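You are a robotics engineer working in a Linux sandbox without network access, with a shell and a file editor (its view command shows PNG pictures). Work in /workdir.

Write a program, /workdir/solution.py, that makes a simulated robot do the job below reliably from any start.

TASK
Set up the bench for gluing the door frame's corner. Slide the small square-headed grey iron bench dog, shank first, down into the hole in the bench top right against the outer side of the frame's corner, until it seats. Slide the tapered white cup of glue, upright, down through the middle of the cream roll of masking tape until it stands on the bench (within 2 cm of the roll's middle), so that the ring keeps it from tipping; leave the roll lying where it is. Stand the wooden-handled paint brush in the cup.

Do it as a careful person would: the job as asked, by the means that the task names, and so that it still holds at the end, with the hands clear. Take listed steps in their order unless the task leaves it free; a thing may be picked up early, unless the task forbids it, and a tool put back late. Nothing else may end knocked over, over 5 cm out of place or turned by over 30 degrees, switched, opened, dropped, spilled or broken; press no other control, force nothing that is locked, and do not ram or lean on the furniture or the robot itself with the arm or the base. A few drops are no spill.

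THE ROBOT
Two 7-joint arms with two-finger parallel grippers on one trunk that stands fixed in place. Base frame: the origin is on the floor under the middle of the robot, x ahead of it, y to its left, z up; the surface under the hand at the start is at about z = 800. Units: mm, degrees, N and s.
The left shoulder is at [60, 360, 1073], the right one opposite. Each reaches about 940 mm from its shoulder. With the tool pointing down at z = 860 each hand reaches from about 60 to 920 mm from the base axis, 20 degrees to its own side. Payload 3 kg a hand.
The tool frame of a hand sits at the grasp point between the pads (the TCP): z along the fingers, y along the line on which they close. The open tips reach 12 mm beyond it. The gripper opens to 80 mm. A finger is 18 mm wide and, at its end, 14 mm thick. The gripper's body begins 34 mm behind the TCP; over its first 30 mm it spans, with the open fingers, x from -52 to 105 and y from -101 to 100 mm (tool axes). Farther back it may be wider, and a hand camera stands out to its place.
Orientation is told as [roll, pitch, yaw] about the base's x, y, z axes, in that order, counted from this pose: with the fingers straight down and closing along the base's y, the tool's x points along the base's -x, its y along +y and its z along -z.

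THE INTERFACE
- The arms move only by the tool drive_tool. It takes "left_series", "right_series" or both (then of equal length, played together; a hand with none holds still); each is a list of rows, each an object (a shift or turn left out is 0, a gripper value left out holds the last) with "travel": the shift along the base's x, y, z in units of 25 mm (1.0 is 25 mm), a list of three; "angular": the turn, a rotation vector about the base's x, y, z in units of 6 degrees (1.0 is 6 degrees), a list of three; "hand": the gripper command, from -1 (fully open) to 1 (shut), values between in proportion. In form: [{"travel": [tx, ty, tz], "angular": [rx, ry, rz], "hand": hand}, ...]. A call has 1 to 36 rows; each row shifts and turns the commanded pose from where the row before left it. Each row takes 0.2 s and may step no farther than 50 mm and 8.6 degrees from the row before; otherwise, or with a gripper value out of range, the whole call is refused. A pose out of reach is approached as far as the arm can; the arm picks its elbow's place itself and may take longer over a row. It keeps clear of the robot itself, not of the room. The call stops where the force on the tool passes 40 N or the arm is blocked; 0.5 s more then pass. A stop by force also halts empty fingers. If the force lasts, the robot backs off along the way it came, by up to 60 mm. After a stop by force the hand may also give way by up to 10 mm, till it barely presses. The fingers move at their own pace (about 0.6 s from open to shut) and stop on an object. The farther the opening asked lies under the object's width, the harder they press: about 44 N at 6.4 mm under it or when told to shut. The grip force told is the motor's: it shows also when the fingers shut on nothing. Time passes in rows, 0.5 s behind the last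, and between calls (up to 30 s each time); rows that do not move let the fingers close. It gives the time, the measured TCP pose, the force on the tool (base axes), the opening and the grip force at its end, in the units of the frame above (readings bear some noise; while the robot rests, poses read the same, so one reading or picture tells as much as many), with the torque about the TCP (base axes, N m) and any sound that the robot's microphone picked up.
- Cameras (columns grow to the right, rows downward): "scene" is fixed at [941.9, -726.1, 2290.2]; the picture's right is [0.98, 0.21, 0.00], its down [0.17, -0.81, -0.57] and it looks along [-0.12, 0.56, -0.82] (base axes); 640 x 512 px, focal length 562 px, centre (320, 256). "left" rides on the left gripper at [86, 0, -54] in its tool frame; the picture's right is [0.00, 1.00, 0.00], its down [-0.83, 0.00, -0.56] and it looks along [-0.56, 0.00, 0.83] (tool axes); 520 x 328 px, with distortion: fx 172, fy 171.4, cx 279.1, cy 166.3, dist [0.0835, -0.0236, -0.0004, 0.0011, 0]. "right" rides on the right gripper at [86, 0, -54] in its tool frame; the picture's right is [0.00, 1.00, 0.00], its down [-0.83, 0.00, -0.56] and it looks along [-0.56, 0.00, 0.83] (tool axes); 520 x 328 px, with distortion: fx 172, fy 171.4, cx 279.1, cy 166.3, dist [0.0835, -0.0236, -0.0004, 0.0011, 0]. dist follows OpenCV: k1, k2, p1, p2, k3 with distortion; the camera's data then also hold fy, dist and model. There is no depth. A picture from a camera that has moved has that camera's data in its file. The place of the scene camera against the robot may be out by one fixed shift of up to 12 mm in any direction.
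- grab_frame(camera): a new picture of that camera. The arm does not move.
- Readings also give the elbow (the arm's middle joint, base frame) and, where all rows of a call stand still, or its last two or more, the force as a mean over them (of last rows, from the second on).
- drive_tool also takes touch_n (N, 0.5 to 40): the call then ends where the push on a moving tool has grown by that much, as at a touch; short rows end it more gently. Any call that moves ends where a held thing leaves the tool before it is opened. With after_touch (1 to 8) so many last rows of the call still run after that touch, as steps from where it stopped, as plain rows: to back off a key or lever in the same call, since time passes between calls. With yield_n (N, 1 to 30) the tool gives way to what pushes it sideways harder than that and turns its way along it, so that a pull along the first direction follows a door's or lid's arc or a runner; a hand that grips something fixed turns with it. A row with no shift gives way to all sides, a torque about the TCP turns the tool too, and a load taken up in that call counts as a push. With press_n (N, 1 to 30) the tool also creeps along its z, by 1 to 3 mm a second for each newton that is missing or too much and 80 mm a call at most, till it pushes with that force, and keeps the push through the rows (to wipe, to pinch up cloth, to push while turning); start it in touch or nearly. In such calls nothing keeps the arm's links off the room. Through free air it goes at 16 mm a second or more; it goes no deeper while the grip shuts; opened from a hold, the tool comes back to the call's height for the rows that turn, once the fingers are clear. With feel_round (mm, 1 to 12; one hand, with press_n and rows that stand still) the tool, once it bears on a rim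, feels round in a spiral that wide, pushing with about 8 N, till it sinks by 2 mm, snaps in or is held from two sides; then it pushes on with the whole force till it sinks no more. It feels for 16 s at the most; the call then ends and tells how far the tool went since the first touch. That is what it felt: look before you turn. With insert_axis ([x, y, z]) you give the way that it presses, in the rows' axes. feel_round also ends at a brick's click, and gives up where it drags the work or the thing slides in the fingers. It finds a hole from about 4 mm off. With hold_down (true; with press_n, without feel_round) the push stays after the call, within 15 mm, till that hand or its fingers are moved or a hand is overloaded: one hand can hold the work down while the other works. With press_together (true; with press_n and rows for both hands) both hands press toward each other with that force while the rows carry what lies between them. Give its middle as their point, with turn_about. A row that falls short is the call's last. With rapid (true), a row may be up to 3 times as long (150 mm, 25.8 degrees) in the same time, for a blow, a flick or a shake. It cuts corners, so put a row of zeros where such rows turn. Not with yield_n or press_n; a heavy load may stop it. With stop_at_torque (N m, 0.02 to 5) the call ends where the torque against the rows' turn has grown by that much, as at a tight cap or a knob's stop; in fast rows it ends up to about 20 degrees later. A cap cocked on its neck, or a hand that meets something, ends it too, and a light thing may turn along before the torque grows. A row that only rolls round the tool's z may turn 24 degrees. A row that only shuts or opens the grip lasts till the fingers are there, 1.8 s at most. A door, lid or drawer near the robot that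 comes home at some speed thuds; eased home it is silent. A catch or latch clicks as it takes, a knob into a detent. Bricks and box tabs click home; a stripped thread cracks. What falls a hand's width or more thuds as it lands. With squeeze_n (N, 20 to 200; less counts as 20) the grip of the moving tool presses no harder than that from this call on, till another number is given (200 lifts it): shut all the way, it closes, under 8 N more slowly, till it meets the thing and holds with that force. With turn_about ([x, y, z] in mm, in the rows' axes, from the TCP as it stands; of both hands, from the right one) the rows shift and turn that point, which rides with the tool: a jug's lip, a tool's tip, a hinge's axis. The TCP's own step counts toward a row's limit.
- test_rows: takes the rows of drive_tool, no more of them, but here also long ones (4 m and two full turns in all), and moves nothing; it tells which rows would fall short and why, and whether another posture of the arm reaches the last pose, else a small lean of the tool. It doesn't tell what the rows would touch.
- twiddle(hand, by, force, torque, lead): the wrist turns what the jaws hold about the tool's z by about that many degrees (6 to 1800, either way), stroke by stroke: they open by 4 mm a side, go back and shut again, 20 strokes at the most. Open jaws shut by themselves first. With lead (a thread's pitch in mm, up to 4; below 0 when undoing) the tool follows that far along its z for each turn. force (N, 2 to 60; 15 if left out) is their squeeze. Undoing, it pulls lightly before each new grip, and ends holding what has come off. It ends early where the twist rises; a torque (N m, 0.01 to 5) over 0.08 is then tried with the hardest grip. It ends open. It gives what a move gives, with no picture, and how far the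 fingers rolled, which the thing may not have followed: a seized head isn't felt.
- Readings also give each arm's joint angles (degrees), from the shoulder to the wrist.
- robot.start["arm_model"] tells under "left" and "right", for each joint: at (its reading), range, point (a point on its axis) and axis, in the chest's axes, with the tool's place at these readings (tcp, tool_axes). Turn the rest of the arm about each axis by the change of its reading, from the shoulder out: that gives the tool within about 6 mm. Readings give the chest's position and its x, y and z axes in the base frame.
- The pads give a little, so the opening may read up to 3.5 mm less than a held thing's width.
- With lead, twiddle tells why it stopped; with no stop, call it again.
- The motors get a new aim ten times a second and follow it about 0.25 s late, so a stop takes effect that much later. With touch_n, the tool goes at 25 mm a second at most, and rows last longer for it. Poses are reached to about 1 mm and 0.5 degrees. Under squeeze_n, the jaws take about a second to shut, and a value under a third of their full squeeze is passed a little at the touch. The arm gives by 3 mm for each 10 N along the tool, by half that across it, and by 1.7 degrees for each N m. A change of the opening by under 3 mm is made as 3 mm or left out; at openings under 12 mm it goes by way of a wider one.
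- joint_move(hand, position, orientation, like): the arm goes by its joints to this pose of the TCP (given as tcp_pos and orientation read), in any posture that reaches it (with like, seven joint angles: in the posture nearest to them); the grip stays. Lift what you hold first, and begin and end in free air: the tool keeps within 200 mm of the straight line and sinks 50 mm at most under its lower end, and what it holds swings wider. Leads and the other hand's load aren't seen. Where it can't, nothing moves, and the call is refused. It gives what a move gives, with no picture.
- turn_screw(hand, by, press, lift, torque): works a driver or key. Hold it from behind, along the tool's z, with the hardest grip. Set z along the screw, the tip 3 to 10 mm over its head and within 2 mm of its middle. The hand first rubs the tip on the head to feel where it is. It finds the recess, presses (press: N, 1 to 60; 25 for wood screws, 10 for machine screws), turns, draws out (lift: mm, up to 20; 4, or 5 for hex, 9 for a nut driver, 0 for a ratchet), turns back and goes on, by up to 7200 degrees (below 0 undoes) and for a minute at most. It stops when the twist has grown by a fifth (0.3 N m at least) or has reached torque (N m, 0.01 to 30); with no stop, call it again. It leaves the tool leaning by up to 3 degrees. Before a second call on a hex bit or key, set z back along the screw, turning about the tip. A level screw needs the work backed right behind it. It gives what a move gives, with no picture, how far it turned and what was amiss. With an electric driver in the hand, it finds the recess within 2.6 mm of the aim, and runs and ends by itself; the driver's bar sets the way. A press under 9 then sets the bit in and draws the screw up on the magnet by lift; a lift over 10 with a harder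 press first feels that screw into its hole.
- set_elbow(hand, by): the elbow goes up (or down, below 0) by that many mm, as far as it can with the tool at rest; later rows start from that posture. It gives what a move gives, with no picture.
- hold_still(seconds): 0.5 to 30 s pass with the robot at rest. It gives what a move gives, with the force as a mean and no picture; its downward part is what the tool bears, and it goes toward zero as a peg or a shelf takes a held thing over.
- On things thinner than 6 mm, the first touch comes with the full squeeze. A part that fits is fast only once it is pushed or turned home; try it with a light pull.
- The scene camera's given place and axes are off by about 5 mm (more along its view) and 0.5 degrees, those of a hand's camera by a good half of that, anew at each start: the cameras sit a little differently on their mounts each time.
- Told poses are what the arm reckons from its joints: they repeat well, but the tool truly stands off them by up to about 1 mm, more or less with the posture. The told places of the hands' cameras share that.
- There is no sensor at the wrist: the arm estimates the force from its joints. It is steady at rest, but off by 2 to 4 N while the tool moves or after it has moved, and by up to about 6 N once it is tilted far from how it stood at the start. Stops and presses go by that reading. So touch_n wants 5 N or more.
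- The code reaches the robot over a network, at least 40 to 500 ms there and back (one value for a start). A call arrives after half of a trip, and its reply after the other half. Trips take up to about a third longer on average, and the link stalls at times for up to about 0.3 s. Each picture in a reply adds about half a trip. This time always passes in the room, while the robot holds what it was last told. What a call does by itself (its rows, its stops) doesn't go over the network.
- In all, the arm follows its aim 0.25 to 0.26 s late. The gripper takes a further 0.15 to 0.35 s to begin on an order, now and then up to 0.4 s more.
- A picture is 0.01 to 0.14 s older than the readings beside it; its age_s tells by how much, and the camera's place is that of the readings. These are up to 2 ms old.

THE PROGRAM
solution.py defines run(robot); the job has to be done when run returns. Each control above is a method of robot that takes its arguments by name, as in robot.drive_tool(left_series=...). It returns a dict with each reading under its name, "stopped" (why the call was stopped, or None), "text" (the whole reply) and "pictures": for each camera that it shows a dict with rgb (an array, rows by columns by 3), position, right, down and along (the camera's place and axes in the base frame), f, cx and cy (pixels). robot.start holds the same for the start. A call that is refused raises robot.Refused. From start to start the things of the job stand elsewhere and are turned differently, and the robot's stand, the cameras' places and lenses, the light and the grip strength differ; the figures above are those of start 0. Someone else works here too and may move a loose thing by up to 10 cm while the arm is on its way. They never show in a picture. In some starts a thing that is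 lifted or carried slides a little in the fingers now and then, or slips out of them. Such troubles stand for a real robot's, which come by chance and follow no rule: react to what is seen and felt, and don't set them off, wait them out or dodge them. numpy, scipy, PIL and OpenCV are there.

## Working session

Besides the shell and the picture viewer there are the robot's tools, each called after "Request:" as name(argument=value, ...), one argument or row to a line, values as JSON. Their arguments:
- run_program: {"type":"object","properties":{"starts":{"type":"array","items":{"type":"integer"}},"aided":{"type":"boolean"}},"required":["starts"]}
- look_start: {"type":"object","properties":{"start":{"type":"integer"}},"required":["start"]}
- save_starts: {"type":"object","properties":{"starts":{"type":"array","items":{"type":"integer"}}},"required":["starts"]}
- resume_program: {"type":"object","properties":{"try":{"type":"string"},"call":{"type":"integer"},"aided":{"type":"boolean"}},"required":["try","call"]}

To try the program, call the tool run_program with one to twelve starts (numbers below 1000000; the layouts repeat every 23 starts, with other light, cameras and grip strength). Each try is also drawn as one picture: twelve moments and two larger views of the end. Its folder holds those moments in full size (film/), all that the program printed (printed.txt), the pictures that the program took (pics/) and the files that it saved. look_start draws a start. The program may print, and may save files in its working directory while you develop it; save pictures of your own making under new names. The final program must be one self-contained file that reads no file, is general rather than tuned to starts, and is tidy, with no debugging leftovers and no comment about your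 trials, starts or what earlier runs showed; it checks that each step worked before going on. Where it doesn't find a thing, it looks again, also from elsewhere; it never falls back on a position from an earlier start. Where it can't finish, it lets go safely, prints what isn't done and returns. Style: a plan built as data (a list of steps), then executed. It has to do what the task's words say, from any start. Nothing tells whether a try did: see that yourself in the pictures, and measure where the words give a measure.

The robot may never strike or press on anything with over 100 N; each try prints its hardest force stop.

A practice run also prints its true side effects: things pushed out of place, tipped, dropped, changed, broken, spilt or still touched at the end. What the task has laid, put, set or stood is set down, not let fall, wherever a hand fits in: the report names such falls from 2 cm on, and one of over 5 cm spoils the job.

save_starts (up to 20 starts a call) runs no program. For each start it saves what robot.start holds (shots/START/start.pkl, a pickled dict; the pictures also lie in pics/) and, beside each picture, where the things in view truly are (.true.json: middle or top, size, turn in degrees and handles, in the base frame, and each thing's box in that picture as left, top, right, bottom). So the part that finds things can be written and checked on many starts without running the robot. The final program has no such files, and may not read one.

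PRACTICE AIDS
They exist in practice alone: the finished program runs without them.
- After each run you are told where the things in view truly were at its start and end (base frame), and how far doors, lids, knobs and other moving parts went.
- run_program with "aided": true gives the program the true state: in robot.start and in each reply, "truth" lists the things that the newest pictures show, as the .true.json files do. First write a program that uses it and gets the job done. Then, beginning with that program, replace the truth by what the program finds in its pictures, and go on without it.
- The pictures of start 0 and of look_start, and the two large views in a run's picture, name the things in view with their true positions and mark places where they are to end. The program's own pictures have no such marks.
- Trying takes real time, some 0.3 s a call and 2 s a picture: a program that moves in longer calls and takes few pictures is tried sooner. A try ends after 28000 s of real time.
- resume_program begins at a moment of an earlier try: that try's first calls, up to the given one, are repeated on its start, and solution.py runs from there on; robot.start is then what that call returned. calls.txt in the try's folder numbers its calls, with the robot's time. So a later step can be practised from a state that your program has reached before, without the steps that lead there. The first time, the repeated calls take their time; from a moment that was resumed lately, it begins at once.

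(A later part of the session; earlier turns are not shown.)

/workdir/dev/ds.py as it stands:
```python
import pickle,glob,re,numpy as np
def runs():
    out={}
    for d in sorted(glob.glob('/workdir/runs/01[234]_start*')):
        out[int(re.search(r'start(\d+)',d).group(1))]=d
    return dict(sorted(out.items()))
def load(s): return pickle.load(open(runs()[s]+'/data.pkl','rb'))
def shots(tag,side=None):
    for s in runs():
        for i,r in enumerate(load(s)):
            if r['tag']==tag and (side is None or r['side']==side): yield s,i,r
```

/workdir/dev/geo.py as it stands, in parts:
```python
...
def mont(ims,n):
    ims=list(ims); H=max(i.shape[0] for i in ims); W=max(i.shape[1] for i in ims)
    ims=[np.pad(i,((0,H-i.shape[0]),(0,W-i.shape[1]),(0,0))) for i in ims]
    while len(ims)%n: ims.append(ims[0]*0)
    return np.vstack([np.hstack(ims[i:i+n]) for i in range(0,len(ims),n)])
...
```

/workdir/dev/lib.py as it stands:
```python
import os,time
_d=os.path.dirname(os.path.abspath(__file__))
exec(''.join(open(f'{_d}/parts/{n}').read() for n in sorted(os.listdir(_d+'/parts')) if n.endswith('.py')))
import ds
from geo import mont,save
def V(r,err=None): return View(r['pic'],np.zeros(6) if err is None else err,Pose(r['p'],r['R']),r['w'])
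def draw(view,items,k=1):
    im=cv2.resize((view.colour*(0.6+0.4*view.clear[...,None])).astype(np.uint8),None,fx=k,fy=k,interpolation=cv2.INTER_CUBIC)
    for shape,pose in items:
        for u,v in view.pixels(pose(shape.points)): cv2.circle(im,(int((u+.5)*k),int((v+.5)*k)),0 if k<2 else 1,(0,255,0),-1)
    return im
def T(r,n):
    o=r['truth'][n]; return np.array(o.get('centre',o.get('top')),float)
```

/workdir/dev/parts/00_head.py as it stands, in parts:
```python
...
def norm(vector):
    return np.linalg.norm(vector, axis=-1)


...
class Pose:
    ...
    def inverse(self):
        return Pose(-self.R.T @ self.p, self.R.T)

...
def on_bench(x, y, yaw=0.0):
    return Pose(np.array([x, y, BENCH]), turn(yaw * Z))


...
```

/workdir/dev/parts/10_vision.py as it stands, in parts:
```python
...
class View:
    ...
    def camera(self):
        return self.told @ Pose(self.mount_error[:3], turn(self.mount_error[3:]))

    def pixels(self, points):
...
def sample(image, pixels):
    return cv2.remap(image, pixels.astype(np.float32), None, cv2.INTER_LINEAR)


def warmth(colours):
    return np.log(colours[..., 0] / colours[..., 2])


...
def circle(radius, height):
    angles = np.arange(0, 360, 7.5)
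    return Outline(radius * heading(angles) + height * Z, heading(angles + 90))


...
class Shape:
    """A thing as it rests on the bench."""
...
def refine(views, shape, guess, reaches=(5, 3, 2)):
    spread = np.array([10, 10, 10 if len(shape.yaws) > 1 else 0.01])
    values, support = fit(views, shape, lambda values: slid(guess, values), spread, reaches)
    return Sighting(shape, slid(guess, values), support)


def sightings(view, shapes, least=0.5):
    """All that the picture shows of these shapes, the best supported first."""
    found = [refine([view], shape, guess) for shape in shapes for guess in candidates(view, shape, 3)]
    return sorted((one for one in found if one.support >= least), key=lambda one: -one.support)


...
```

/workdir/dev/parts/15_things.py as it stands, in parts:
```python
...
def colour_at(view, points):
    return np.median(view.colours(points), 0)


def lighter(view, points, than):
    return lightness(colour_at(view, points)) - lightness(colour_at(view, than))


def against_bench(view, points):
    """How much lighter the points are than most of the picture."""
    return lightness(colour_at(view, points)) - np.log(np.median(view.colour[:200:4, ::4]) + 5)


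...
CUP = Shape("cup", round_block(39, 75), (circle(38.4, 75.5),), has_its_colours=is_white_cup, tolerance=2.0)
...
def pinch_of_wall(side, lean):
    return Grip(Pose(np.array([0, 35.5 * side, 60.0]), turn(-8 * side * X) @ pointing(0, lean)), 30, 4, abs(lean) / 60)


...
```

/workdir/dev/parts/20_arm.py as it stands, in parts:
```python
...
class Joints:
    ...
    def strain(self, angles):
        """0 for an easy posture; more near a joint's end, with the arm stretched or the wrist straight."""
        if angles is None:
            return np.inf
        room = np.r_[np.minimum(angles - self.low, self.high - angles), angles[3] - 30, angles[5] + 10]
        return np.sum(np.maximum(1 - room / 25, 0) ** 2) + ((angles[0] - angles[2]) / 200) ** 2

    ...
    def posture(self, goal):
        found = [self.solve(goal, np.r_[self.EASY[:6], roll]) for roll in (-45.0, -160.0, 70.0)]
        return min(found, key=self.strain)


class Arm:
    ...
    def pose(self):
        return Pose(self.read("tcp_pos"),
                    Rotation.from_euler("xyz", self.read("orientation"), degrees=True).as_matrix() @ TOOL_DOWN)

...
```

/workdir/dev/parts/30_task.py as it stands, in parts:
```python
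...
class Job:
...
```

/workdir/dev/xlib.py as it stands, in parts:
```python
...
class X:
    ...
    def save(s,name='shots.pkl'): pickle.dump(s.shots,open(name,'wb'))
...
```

View /workdir/dev/a.png

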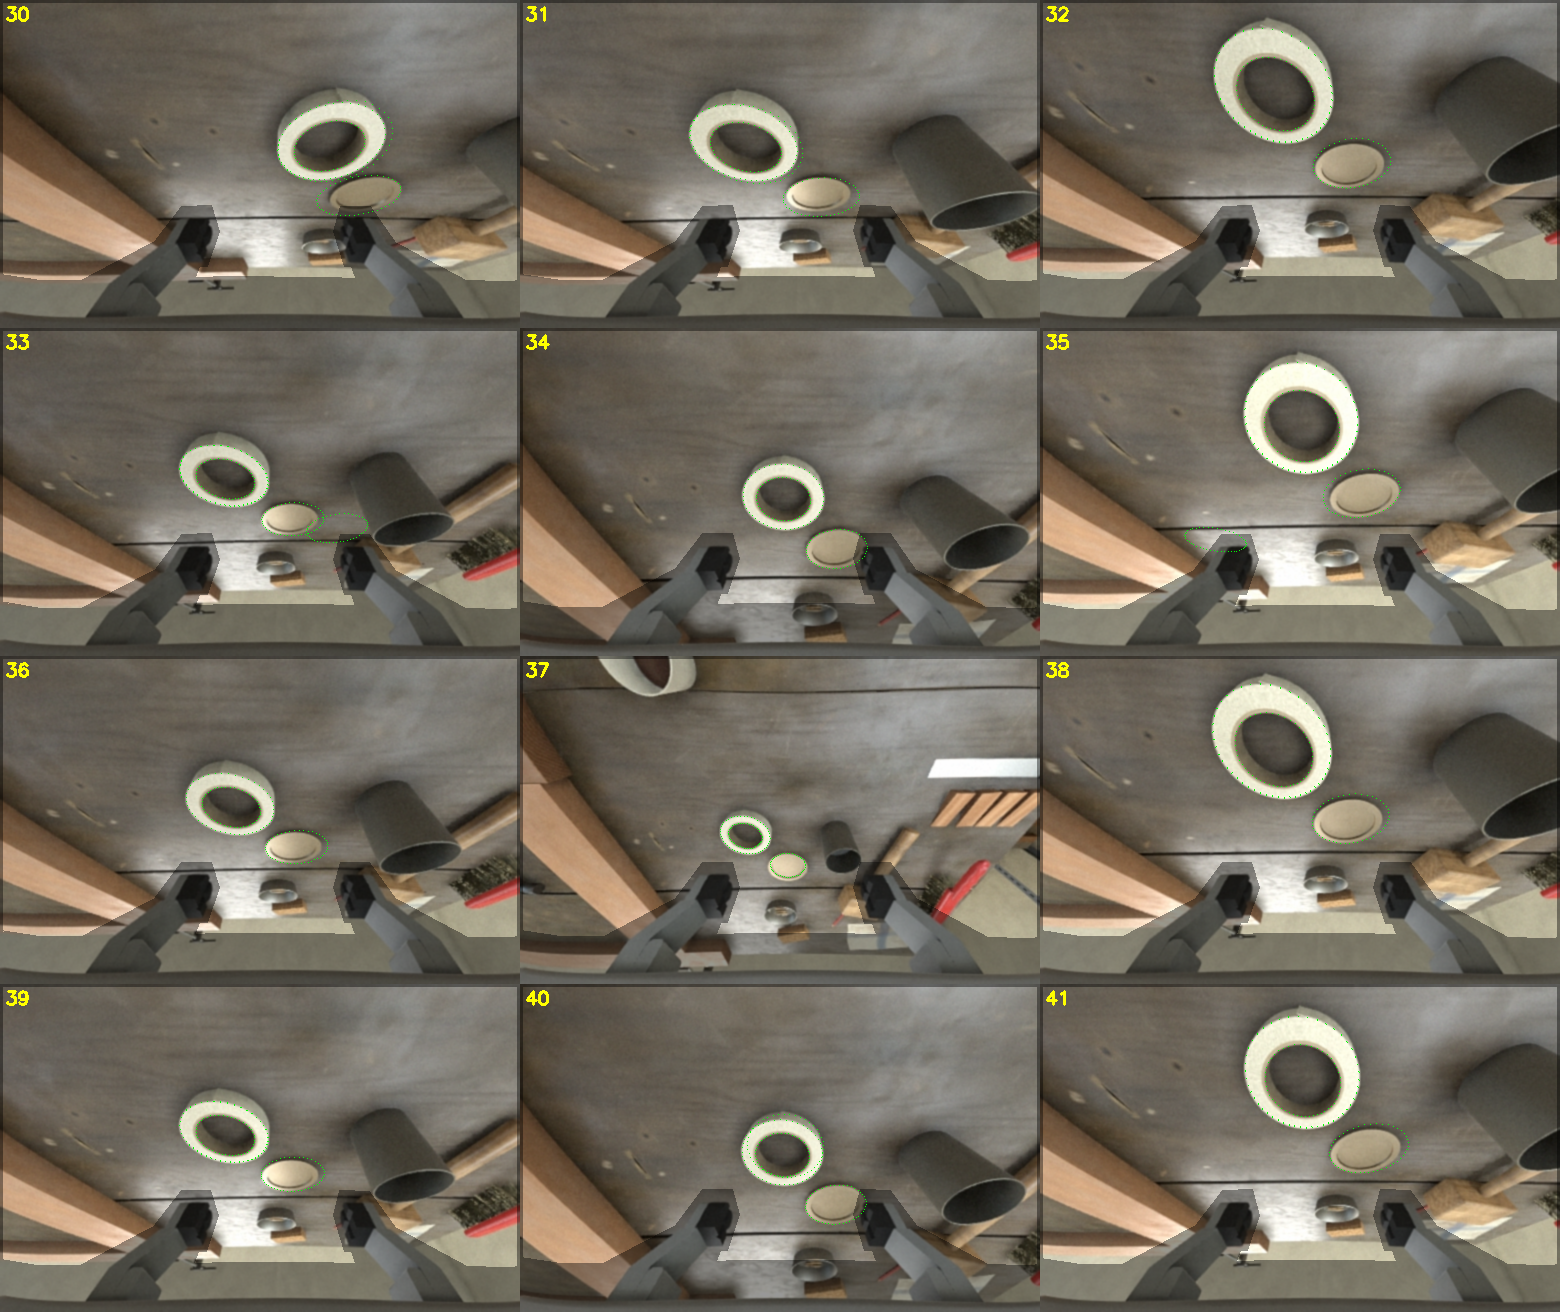

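```bash
cd /workdir/dev; cat > t8.py <<'E'
from lib import *
import pickle
np.set_printoptions(precision=2,suppress=True,linewidth=200)
ERR=pickle.load(open('err.pkl','rb'))
ims=[]
for s,i,r in list(ds.shots('cup'))[::3]:
    v=V(r,ERR[s,'left']); c=T(r,'glue cup'); pose=on_bench(*c[:2])
    best=max((refine([v],Shape('g',CUP.block,(circle(26+z*11.5/75,z),)),pose,(2,)).support,z) for z in range(8,60,3))
    print(s,i,best,end='; ')
    px=v.pixels(c).astype(int); im=np.pad(np.array(r['pic']['rgb']),((80,80),(80,80),(0,0)))[px[1]:px[1]+160,px[0]:px[0]+160]; ims.append(im)
save('a.png',mont(ims,8))
E
python3 t8.py
```

```text
24 20 (np.float64(0.6875), 32); 25 21 (np.float64(0.7083333333333334), 32); 27 20 (np.float64(0.7291666666666666), 32); 28 21 (np.float64(0.75), 32); 30 19 (np.float64(0.75), 32); 31 21 (np.float64(0.7083333333333334), 32); 33 20 (np.float64(0.7083333333333334), 32); 34 21 (np.float64(0.7708333333333334), 32); 36 20 (np.float64(1.0), 32); 37 21 (np.float64(0.75), 32); 39 20 (np.float64(0.7083333333333334), 32); 40 20 (np.float64(0.7083333333333334), 32); 42 19 (np.float64(0.6666666666666666), 32); 43 21 (np.float64(1.0), 32); 45 20 (np.float64(0.7083333333333334), 32); 46 21 (np.float64(0.7083333333333334), 32); 
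```

View /workdir/dev/a.png

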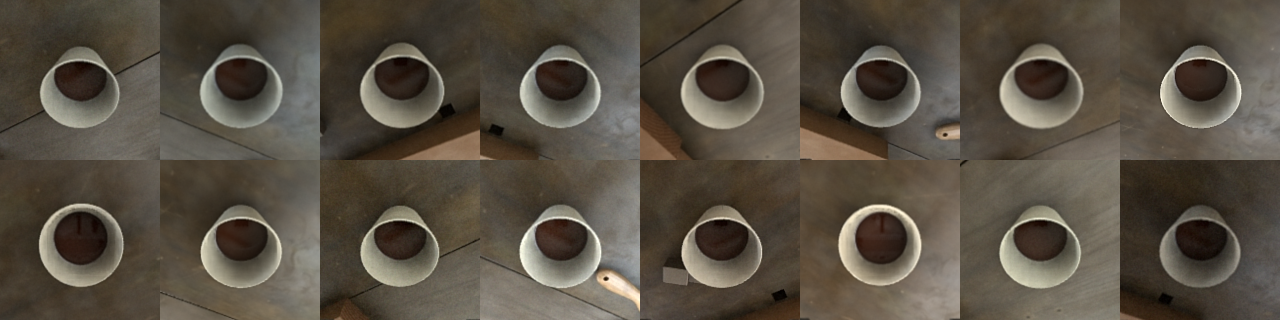

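```bash
cd /workdir/dev; cat > t9.py <<'E'
from lib import *
import pickle
np.set_printoptions(precision=2,suppress=True,linewidth=200)
ERR=pickle.load(open('err.pkl','rb'))
GLUE = np.r_[circle(9, 32).points, circle(22, 32).points]
def feats(view,pose):
    eye = pose.inverse()(view.camera.p)
    at_rim = norm((GLUE + (eye - GLUE) * (75 - 32) / (eye[2] - 32))[:, :2])
    wall = pose(circle(36, 62).points)
    glue, side = pose(GLUE[at_rim < 33]), pose(GLUE[at_rim > 42])
    return [warmth(colour_at(view, wall)), against_bench(view, wall), lighter(view, glue, wall) if len(glue)>20 else np.nan, lighter(view, side, wall) if len(side)>20 else np.nan,
      warmth(colour_at(view, glue))-warmth(colour_at(view, wall)) if len(glue)>20 else np.nan]
F=[];I=[]
for s in ds.runs():
    for i,r in enumerate(ds.load(s)):
        if r['tag'] in('survey','cup','fallensurvey','tape','brush'):
            v=V(r,ERR[s,r['side']]); c=T(r,'glue cup'); pose=on_bench(*c[:2])
            if sample(v.clear,v.pixels(pose(CUP.points))[None]).mean()>.95 and norm(c[:2]-v.camera.p[:2])<1.3*(v.camera.p[2]-800):
                F.append(feats(v,pose)); I.append((s,i))
F=np.array(F); print(len(F)); print(np.nanpercentile(F,[0,1,5,50,95,99,100],axis=0))
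print([I[k] for k in np.argsort(-np.nan_to_num(F[:,2],nan=-9))[:6]])
D=pickle.load(open('../runs/015_start24/data.pkl','rb'))
for i in [7]+list(range(30,42)):
    v=V(D[i],D[i]['err'])
    for x in sightings(v,[CUP],.55): print(i,x.pose.p[:2].round(),round(x.support,2),np.array(feats(v,x.pose)))
E
python3 t9.py
```

```text
111
[[ 0.03  0.26 -1.54 -0.15 -0.16]
 [ 0.04  0.36 -1.46 -0.14 -0.12]
 [ 0.06  0.4  -1.43 -0.13 -0.08]
 [ 0.15  0.58 -1.26 -0.03  0.35]
 [ 0.21  0.74 -0.32  0.02  0.53]
 [ 0.24  0.76  0.12  0.04  0.61]
 [ 0.28  0.77  0.21  0.05  0.66]]
[(26, 14), (25, 1), (44, 14), (31, 0), (39, 1), (42, 0)]
7 [928. 304.] 0.6 [ 0.24  0.45   nan -0.62   nan]
30 [835. 191.] 0.6 [0.14 0.16 0.23  nan 0.07]
30 [903. 231.] 0.56 [ 0.27  0.25   nan -0.04   nan]
31 [835. 230.] 0.6 [0.15 0.2  0.28  nan 0.06]
32 [853. 221.] 0.98 [ 0.14  0.62 -0.88   nan  0.04]
32 [927. 283.] 0.75 [ 0.16  0.06  0.36 -0.13  0.11]
33 [831. 228.] 0.98 [ 0.15  0.22  0.48   nan -0.01]
33 [903. 295.] 0.62 [ 0.13  0.     nan -0.08   nan]
33 [925. 354.] 0.58 [ 0.17  0.05   nan -0.19   nan]
34 [925. 277.] 1.0 [ 0.3   0.24   nan -0.38   nan]
35 [853. 213.] 1.0 [ 0.16  0.7  -0.97   nan  0.02]
35 [927. 268.] 0.62 [ 0.16  0.19   nan -0.27   nan]
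35 [1024.   80.] 0.56 [ 0.07  0.48   nan -0.12   nan]
36 [902. 292.] 0.6 [ 0.13 -0.01   nan -0.08   nan]
37 [927. 305.] 0.71 [ 0.25  0.45   nan -0.62   nan]
38 [853. 221.] 0.98 [ 0.15  0.62 -0.88   nan  0.03]
38 [926. 283.] 0.67 [ 0.14  0.06  0.37 -0.11  0.11]
39 [831. 229.] 1.0 [ 0.15  0.21  0.48   nan -0.  ]
39 [899. 294.] 0.58 [ 0.14  0.05   nan -0.11   nan]
40 [926. 278.] 1.0 [ 0.29  0.24   nan -0.4    nan]
40 [837. 217.] 0.58 [ 0.18 -0.12  0.84   nan -0.05]
41 [853. 213.] 1.0 [ 0.16  0.7  -0.97   nan  0.01]
41 [926. 274.] 0.71 [ 0.17  0.07   nan -0.17   nan]
```

```bash
cd /workdir/dev; cat > t10.py <<'E'
from lib import *
import pickle,sys
np.set_printoptions(precision=1,suppress=True,linewidth=200)
class Rb: pass
for s in ds.runs():
    D=ds.load(s); t0=D[5]['truth']; t=D[-1]['truth']; st=pickle.load(open(f'../shots/{s%23}/start.pkl','rb'))
    print(s%23,'hole',T(D[-1],'dog hole')[:2],'dog',T(D[5],'iron bench dog')[:2],'cup',T(D[-1],'glue cup')[:2],'roll',T(D[-1],'masking tape')[:2],'brush',T(D[-1],'paint brush')[:2],t['paint brush']['yaw'],'chest',st['chest position'])
s=29
rb=Rb(); rb.start=pickle.load(open(f'../shots/{s%23}/start.pkl','rb')); job=Job(rb); J=job.left.joints
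c=T(ds.load(s)[-1],'glue cup'); 
for lean in (0,20,-20,35):
    print(lean,[round(J.strain(J.posture(on_bench(*c[:2],yaw)@pinch_of_wall(side,lean).tool)),1) for side in (1,-1) for yaw in range(-180,180,30)])
print(J.low,J.high, J.posture(on_bench(*c[:2],0)@pinch_of_wall(-1,20).tool))
E
python3 t10.py | sed 's/np.float64//g'
```

```text
1 hole [ 598. -180.] dog [ 536. -276.] cup [589. 156.] roll [882. 209.] brush [373.  -4.] 135.0 chest [0.0, -0.0, 1072.9]
2 hole [598. -80.] dog [ 502. -207.] cup [496. 149.] roll [690. 305.] brush [544. 465.] 34.0 chest [-0.1, -0.0, 1073.1]
3 hole [598. -80.] dog [ 462. -401.] cup [403. 257.] roll [774. 391.] brush [272. 397.] 107.0 chest [-0.1, 0.0, 1072.9]
4 hole [ 598. -130.] dog [ 581. -384.] cup [ 503. -155.] roll [661. 336.] brush [311. 230.] -151.0 chest [0.1, 0.0, 1073.0]
5 hole [ 598. -130.] dog [ 462. -296.] cup [450. -89.] roll [662. 223.] brush [462. 348.] 137.0 chest [-0.2, -0.0, 1073.1]
6 hole [648. -30.] dog [ 616. -268.] cup [332. 148.] roll [959. 262.] brush [544. 430.] 109.0 chest [-0.1, -0.1, 1073.0]
7 hole [ 648. -230.] dog [ 595. -357.] cup [724. -19.] roll [756. 193.] brush [584.  92.] 118.0 chest [-0.0, 0.1, 1073.2]
8 hole [ 598. -130.] dog [ 523. -331.] cup [ 503. -119.] roll [829. 325.] brush [478.  99.] 131.0 chest [0.0, 0.1, 1072.9]
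9 hole [648. -30.] dog [ 546. -104.] cup [717. 348.] roll [843. 448.] brush [583. 146.] -76.0 chest [0.1, -0.1, 1073.1]
10 hole [598. 120.] dog [580.  14.] cup [480. 347.] roll [878. 499.] brush [513. 513.] 145.0 chest [-0.0, 0.1, 1073.3]
11 hole [598. -80.] dog [ 568. -264.] cup [337.  77.] roll [797. 220.] brush [513. 287.] 146.0 chest [-0.1, -0.0, 1072.9]
12 hole [ 598. -180.] dog [ 504. -441.] cup [416. -33.] roll [759. 388.] brush [418. 150.] 64.0 chest [-0.1, -0.1, 1073.1]
13 hole [598. -80.] dog [ 556. -254.] cup [345. 158.] roll [641. 475.] brush [343. 407.] 125.0 chest [0.0, 0.0, 1072.9]
14 hole [648. -30.] dog [ 533. -229.] cup [505. 170.] roll [856. 393.] brush [483. 417.] 29.0 chest [-0.0, -0.1, 1072.9]
15 hole [ 648. -130.] dog [ 535. -256.] cup [387.  96.] roll [809. 423.] brush [606. 337.] -82.0 chest [-0.1, 0.1, 1073.1]
16 hole [598. -80.] dog [ 469. -231.] cup [550. 154.] roll [693. 303.] brush [480. 447.] 116.0 chest [-0.2, -0.1, 1073.2]
17 hole [ 648. -130.] dog [ 526. -299.] cup [573.  83.] roll [728. 313.] brush [611. 279.] 85.0 chest [-0.1, 0.0, 1073.0]
18 hole [598. -80.] dog [ 473. -425.] cup [479.  77.] roll [881. 262.] brush [679. 309.] 66.0 chest [-0.2, -0.0, 1073.2]
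19 hole [598. -80.] dog [ 550. -182.] cup [ 445. -107.] roll [670. 224.] brush [583. 465.] 79.0 chest [0.2, -0.1, 1072.9]
20 hole [598. -80.] dog [ 491. -450.] cup [369. 165.] roll [745. 277.] brush [522. 442.] -29.0 chest [-0.2, -0.1, 1072.9]
21 hole [598. -80.] dog [ 463. -179.] cup [413. 278.] roll [803. 204.] brush [509. 450.] -120.0 chest [0.1, 0.0, 1073.1]
22 hole [ 598. -180.] dog [ 567. -391.] cup [723. 125.] roll [677. 393.] brush [281. 110.] -55.0 chest [-0.0, 0.1, 1072.8]
0 hole [598. -80.] dog [ 454. -259.] cup [455. -90.] roll [777. 303.] brush [452. 206.] 174.0 chest [-0.1, 0.0, 1073.1]
0 [(0.1), (0.1), (0.1), (0.1), (0.2), (0.4), inf, inf, inf, (0.8), inf, (0.3), inf, (3.9), inf, (0.8), inf, (0.3), (0.1), (0.1), (0.1), (0.9), (1.0), (0.9)]
20 [(0.3), (0.1), (0.0), (0.0), (0.0), (0.0), (0.2), (0.5), inf, inf, (1.0), (0.5), (0.7), (3.2), inf, (0.3), (0.1), (0.0), (0.0), (0.0), (0.0), (0.2), (0.3), (0.5)]
-20 [(0.0), (0.0), (0.0), (0.2), (0.3), (0.5), inf, (3.8), (0.9), (0.6), (0.1), (0.0), (0.2), (0.5), (3.6), inf, (0.9), (0.5), (0.3), (0.4), (1.6), (0.6), (0.6), (0.1)]
35 [(0.2), (0.1), (0.0), (0.0), (0.0), (0.0), (0.0), (0.2), inf, inf, (0.9), (0.3), (1.3), inf, (0.4), (0.0), (0.0), (0.0), (0.0), (0.0), (0.0), (0.1), (0.3), (0.7)]
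[-164.  -99. -164.    6. -164.  -33. -209.] [164.  99. 164. 174. 164. 179. 119.] [ 19.8   3.9  19.8 148.    7.3  48.9  35.4]
```

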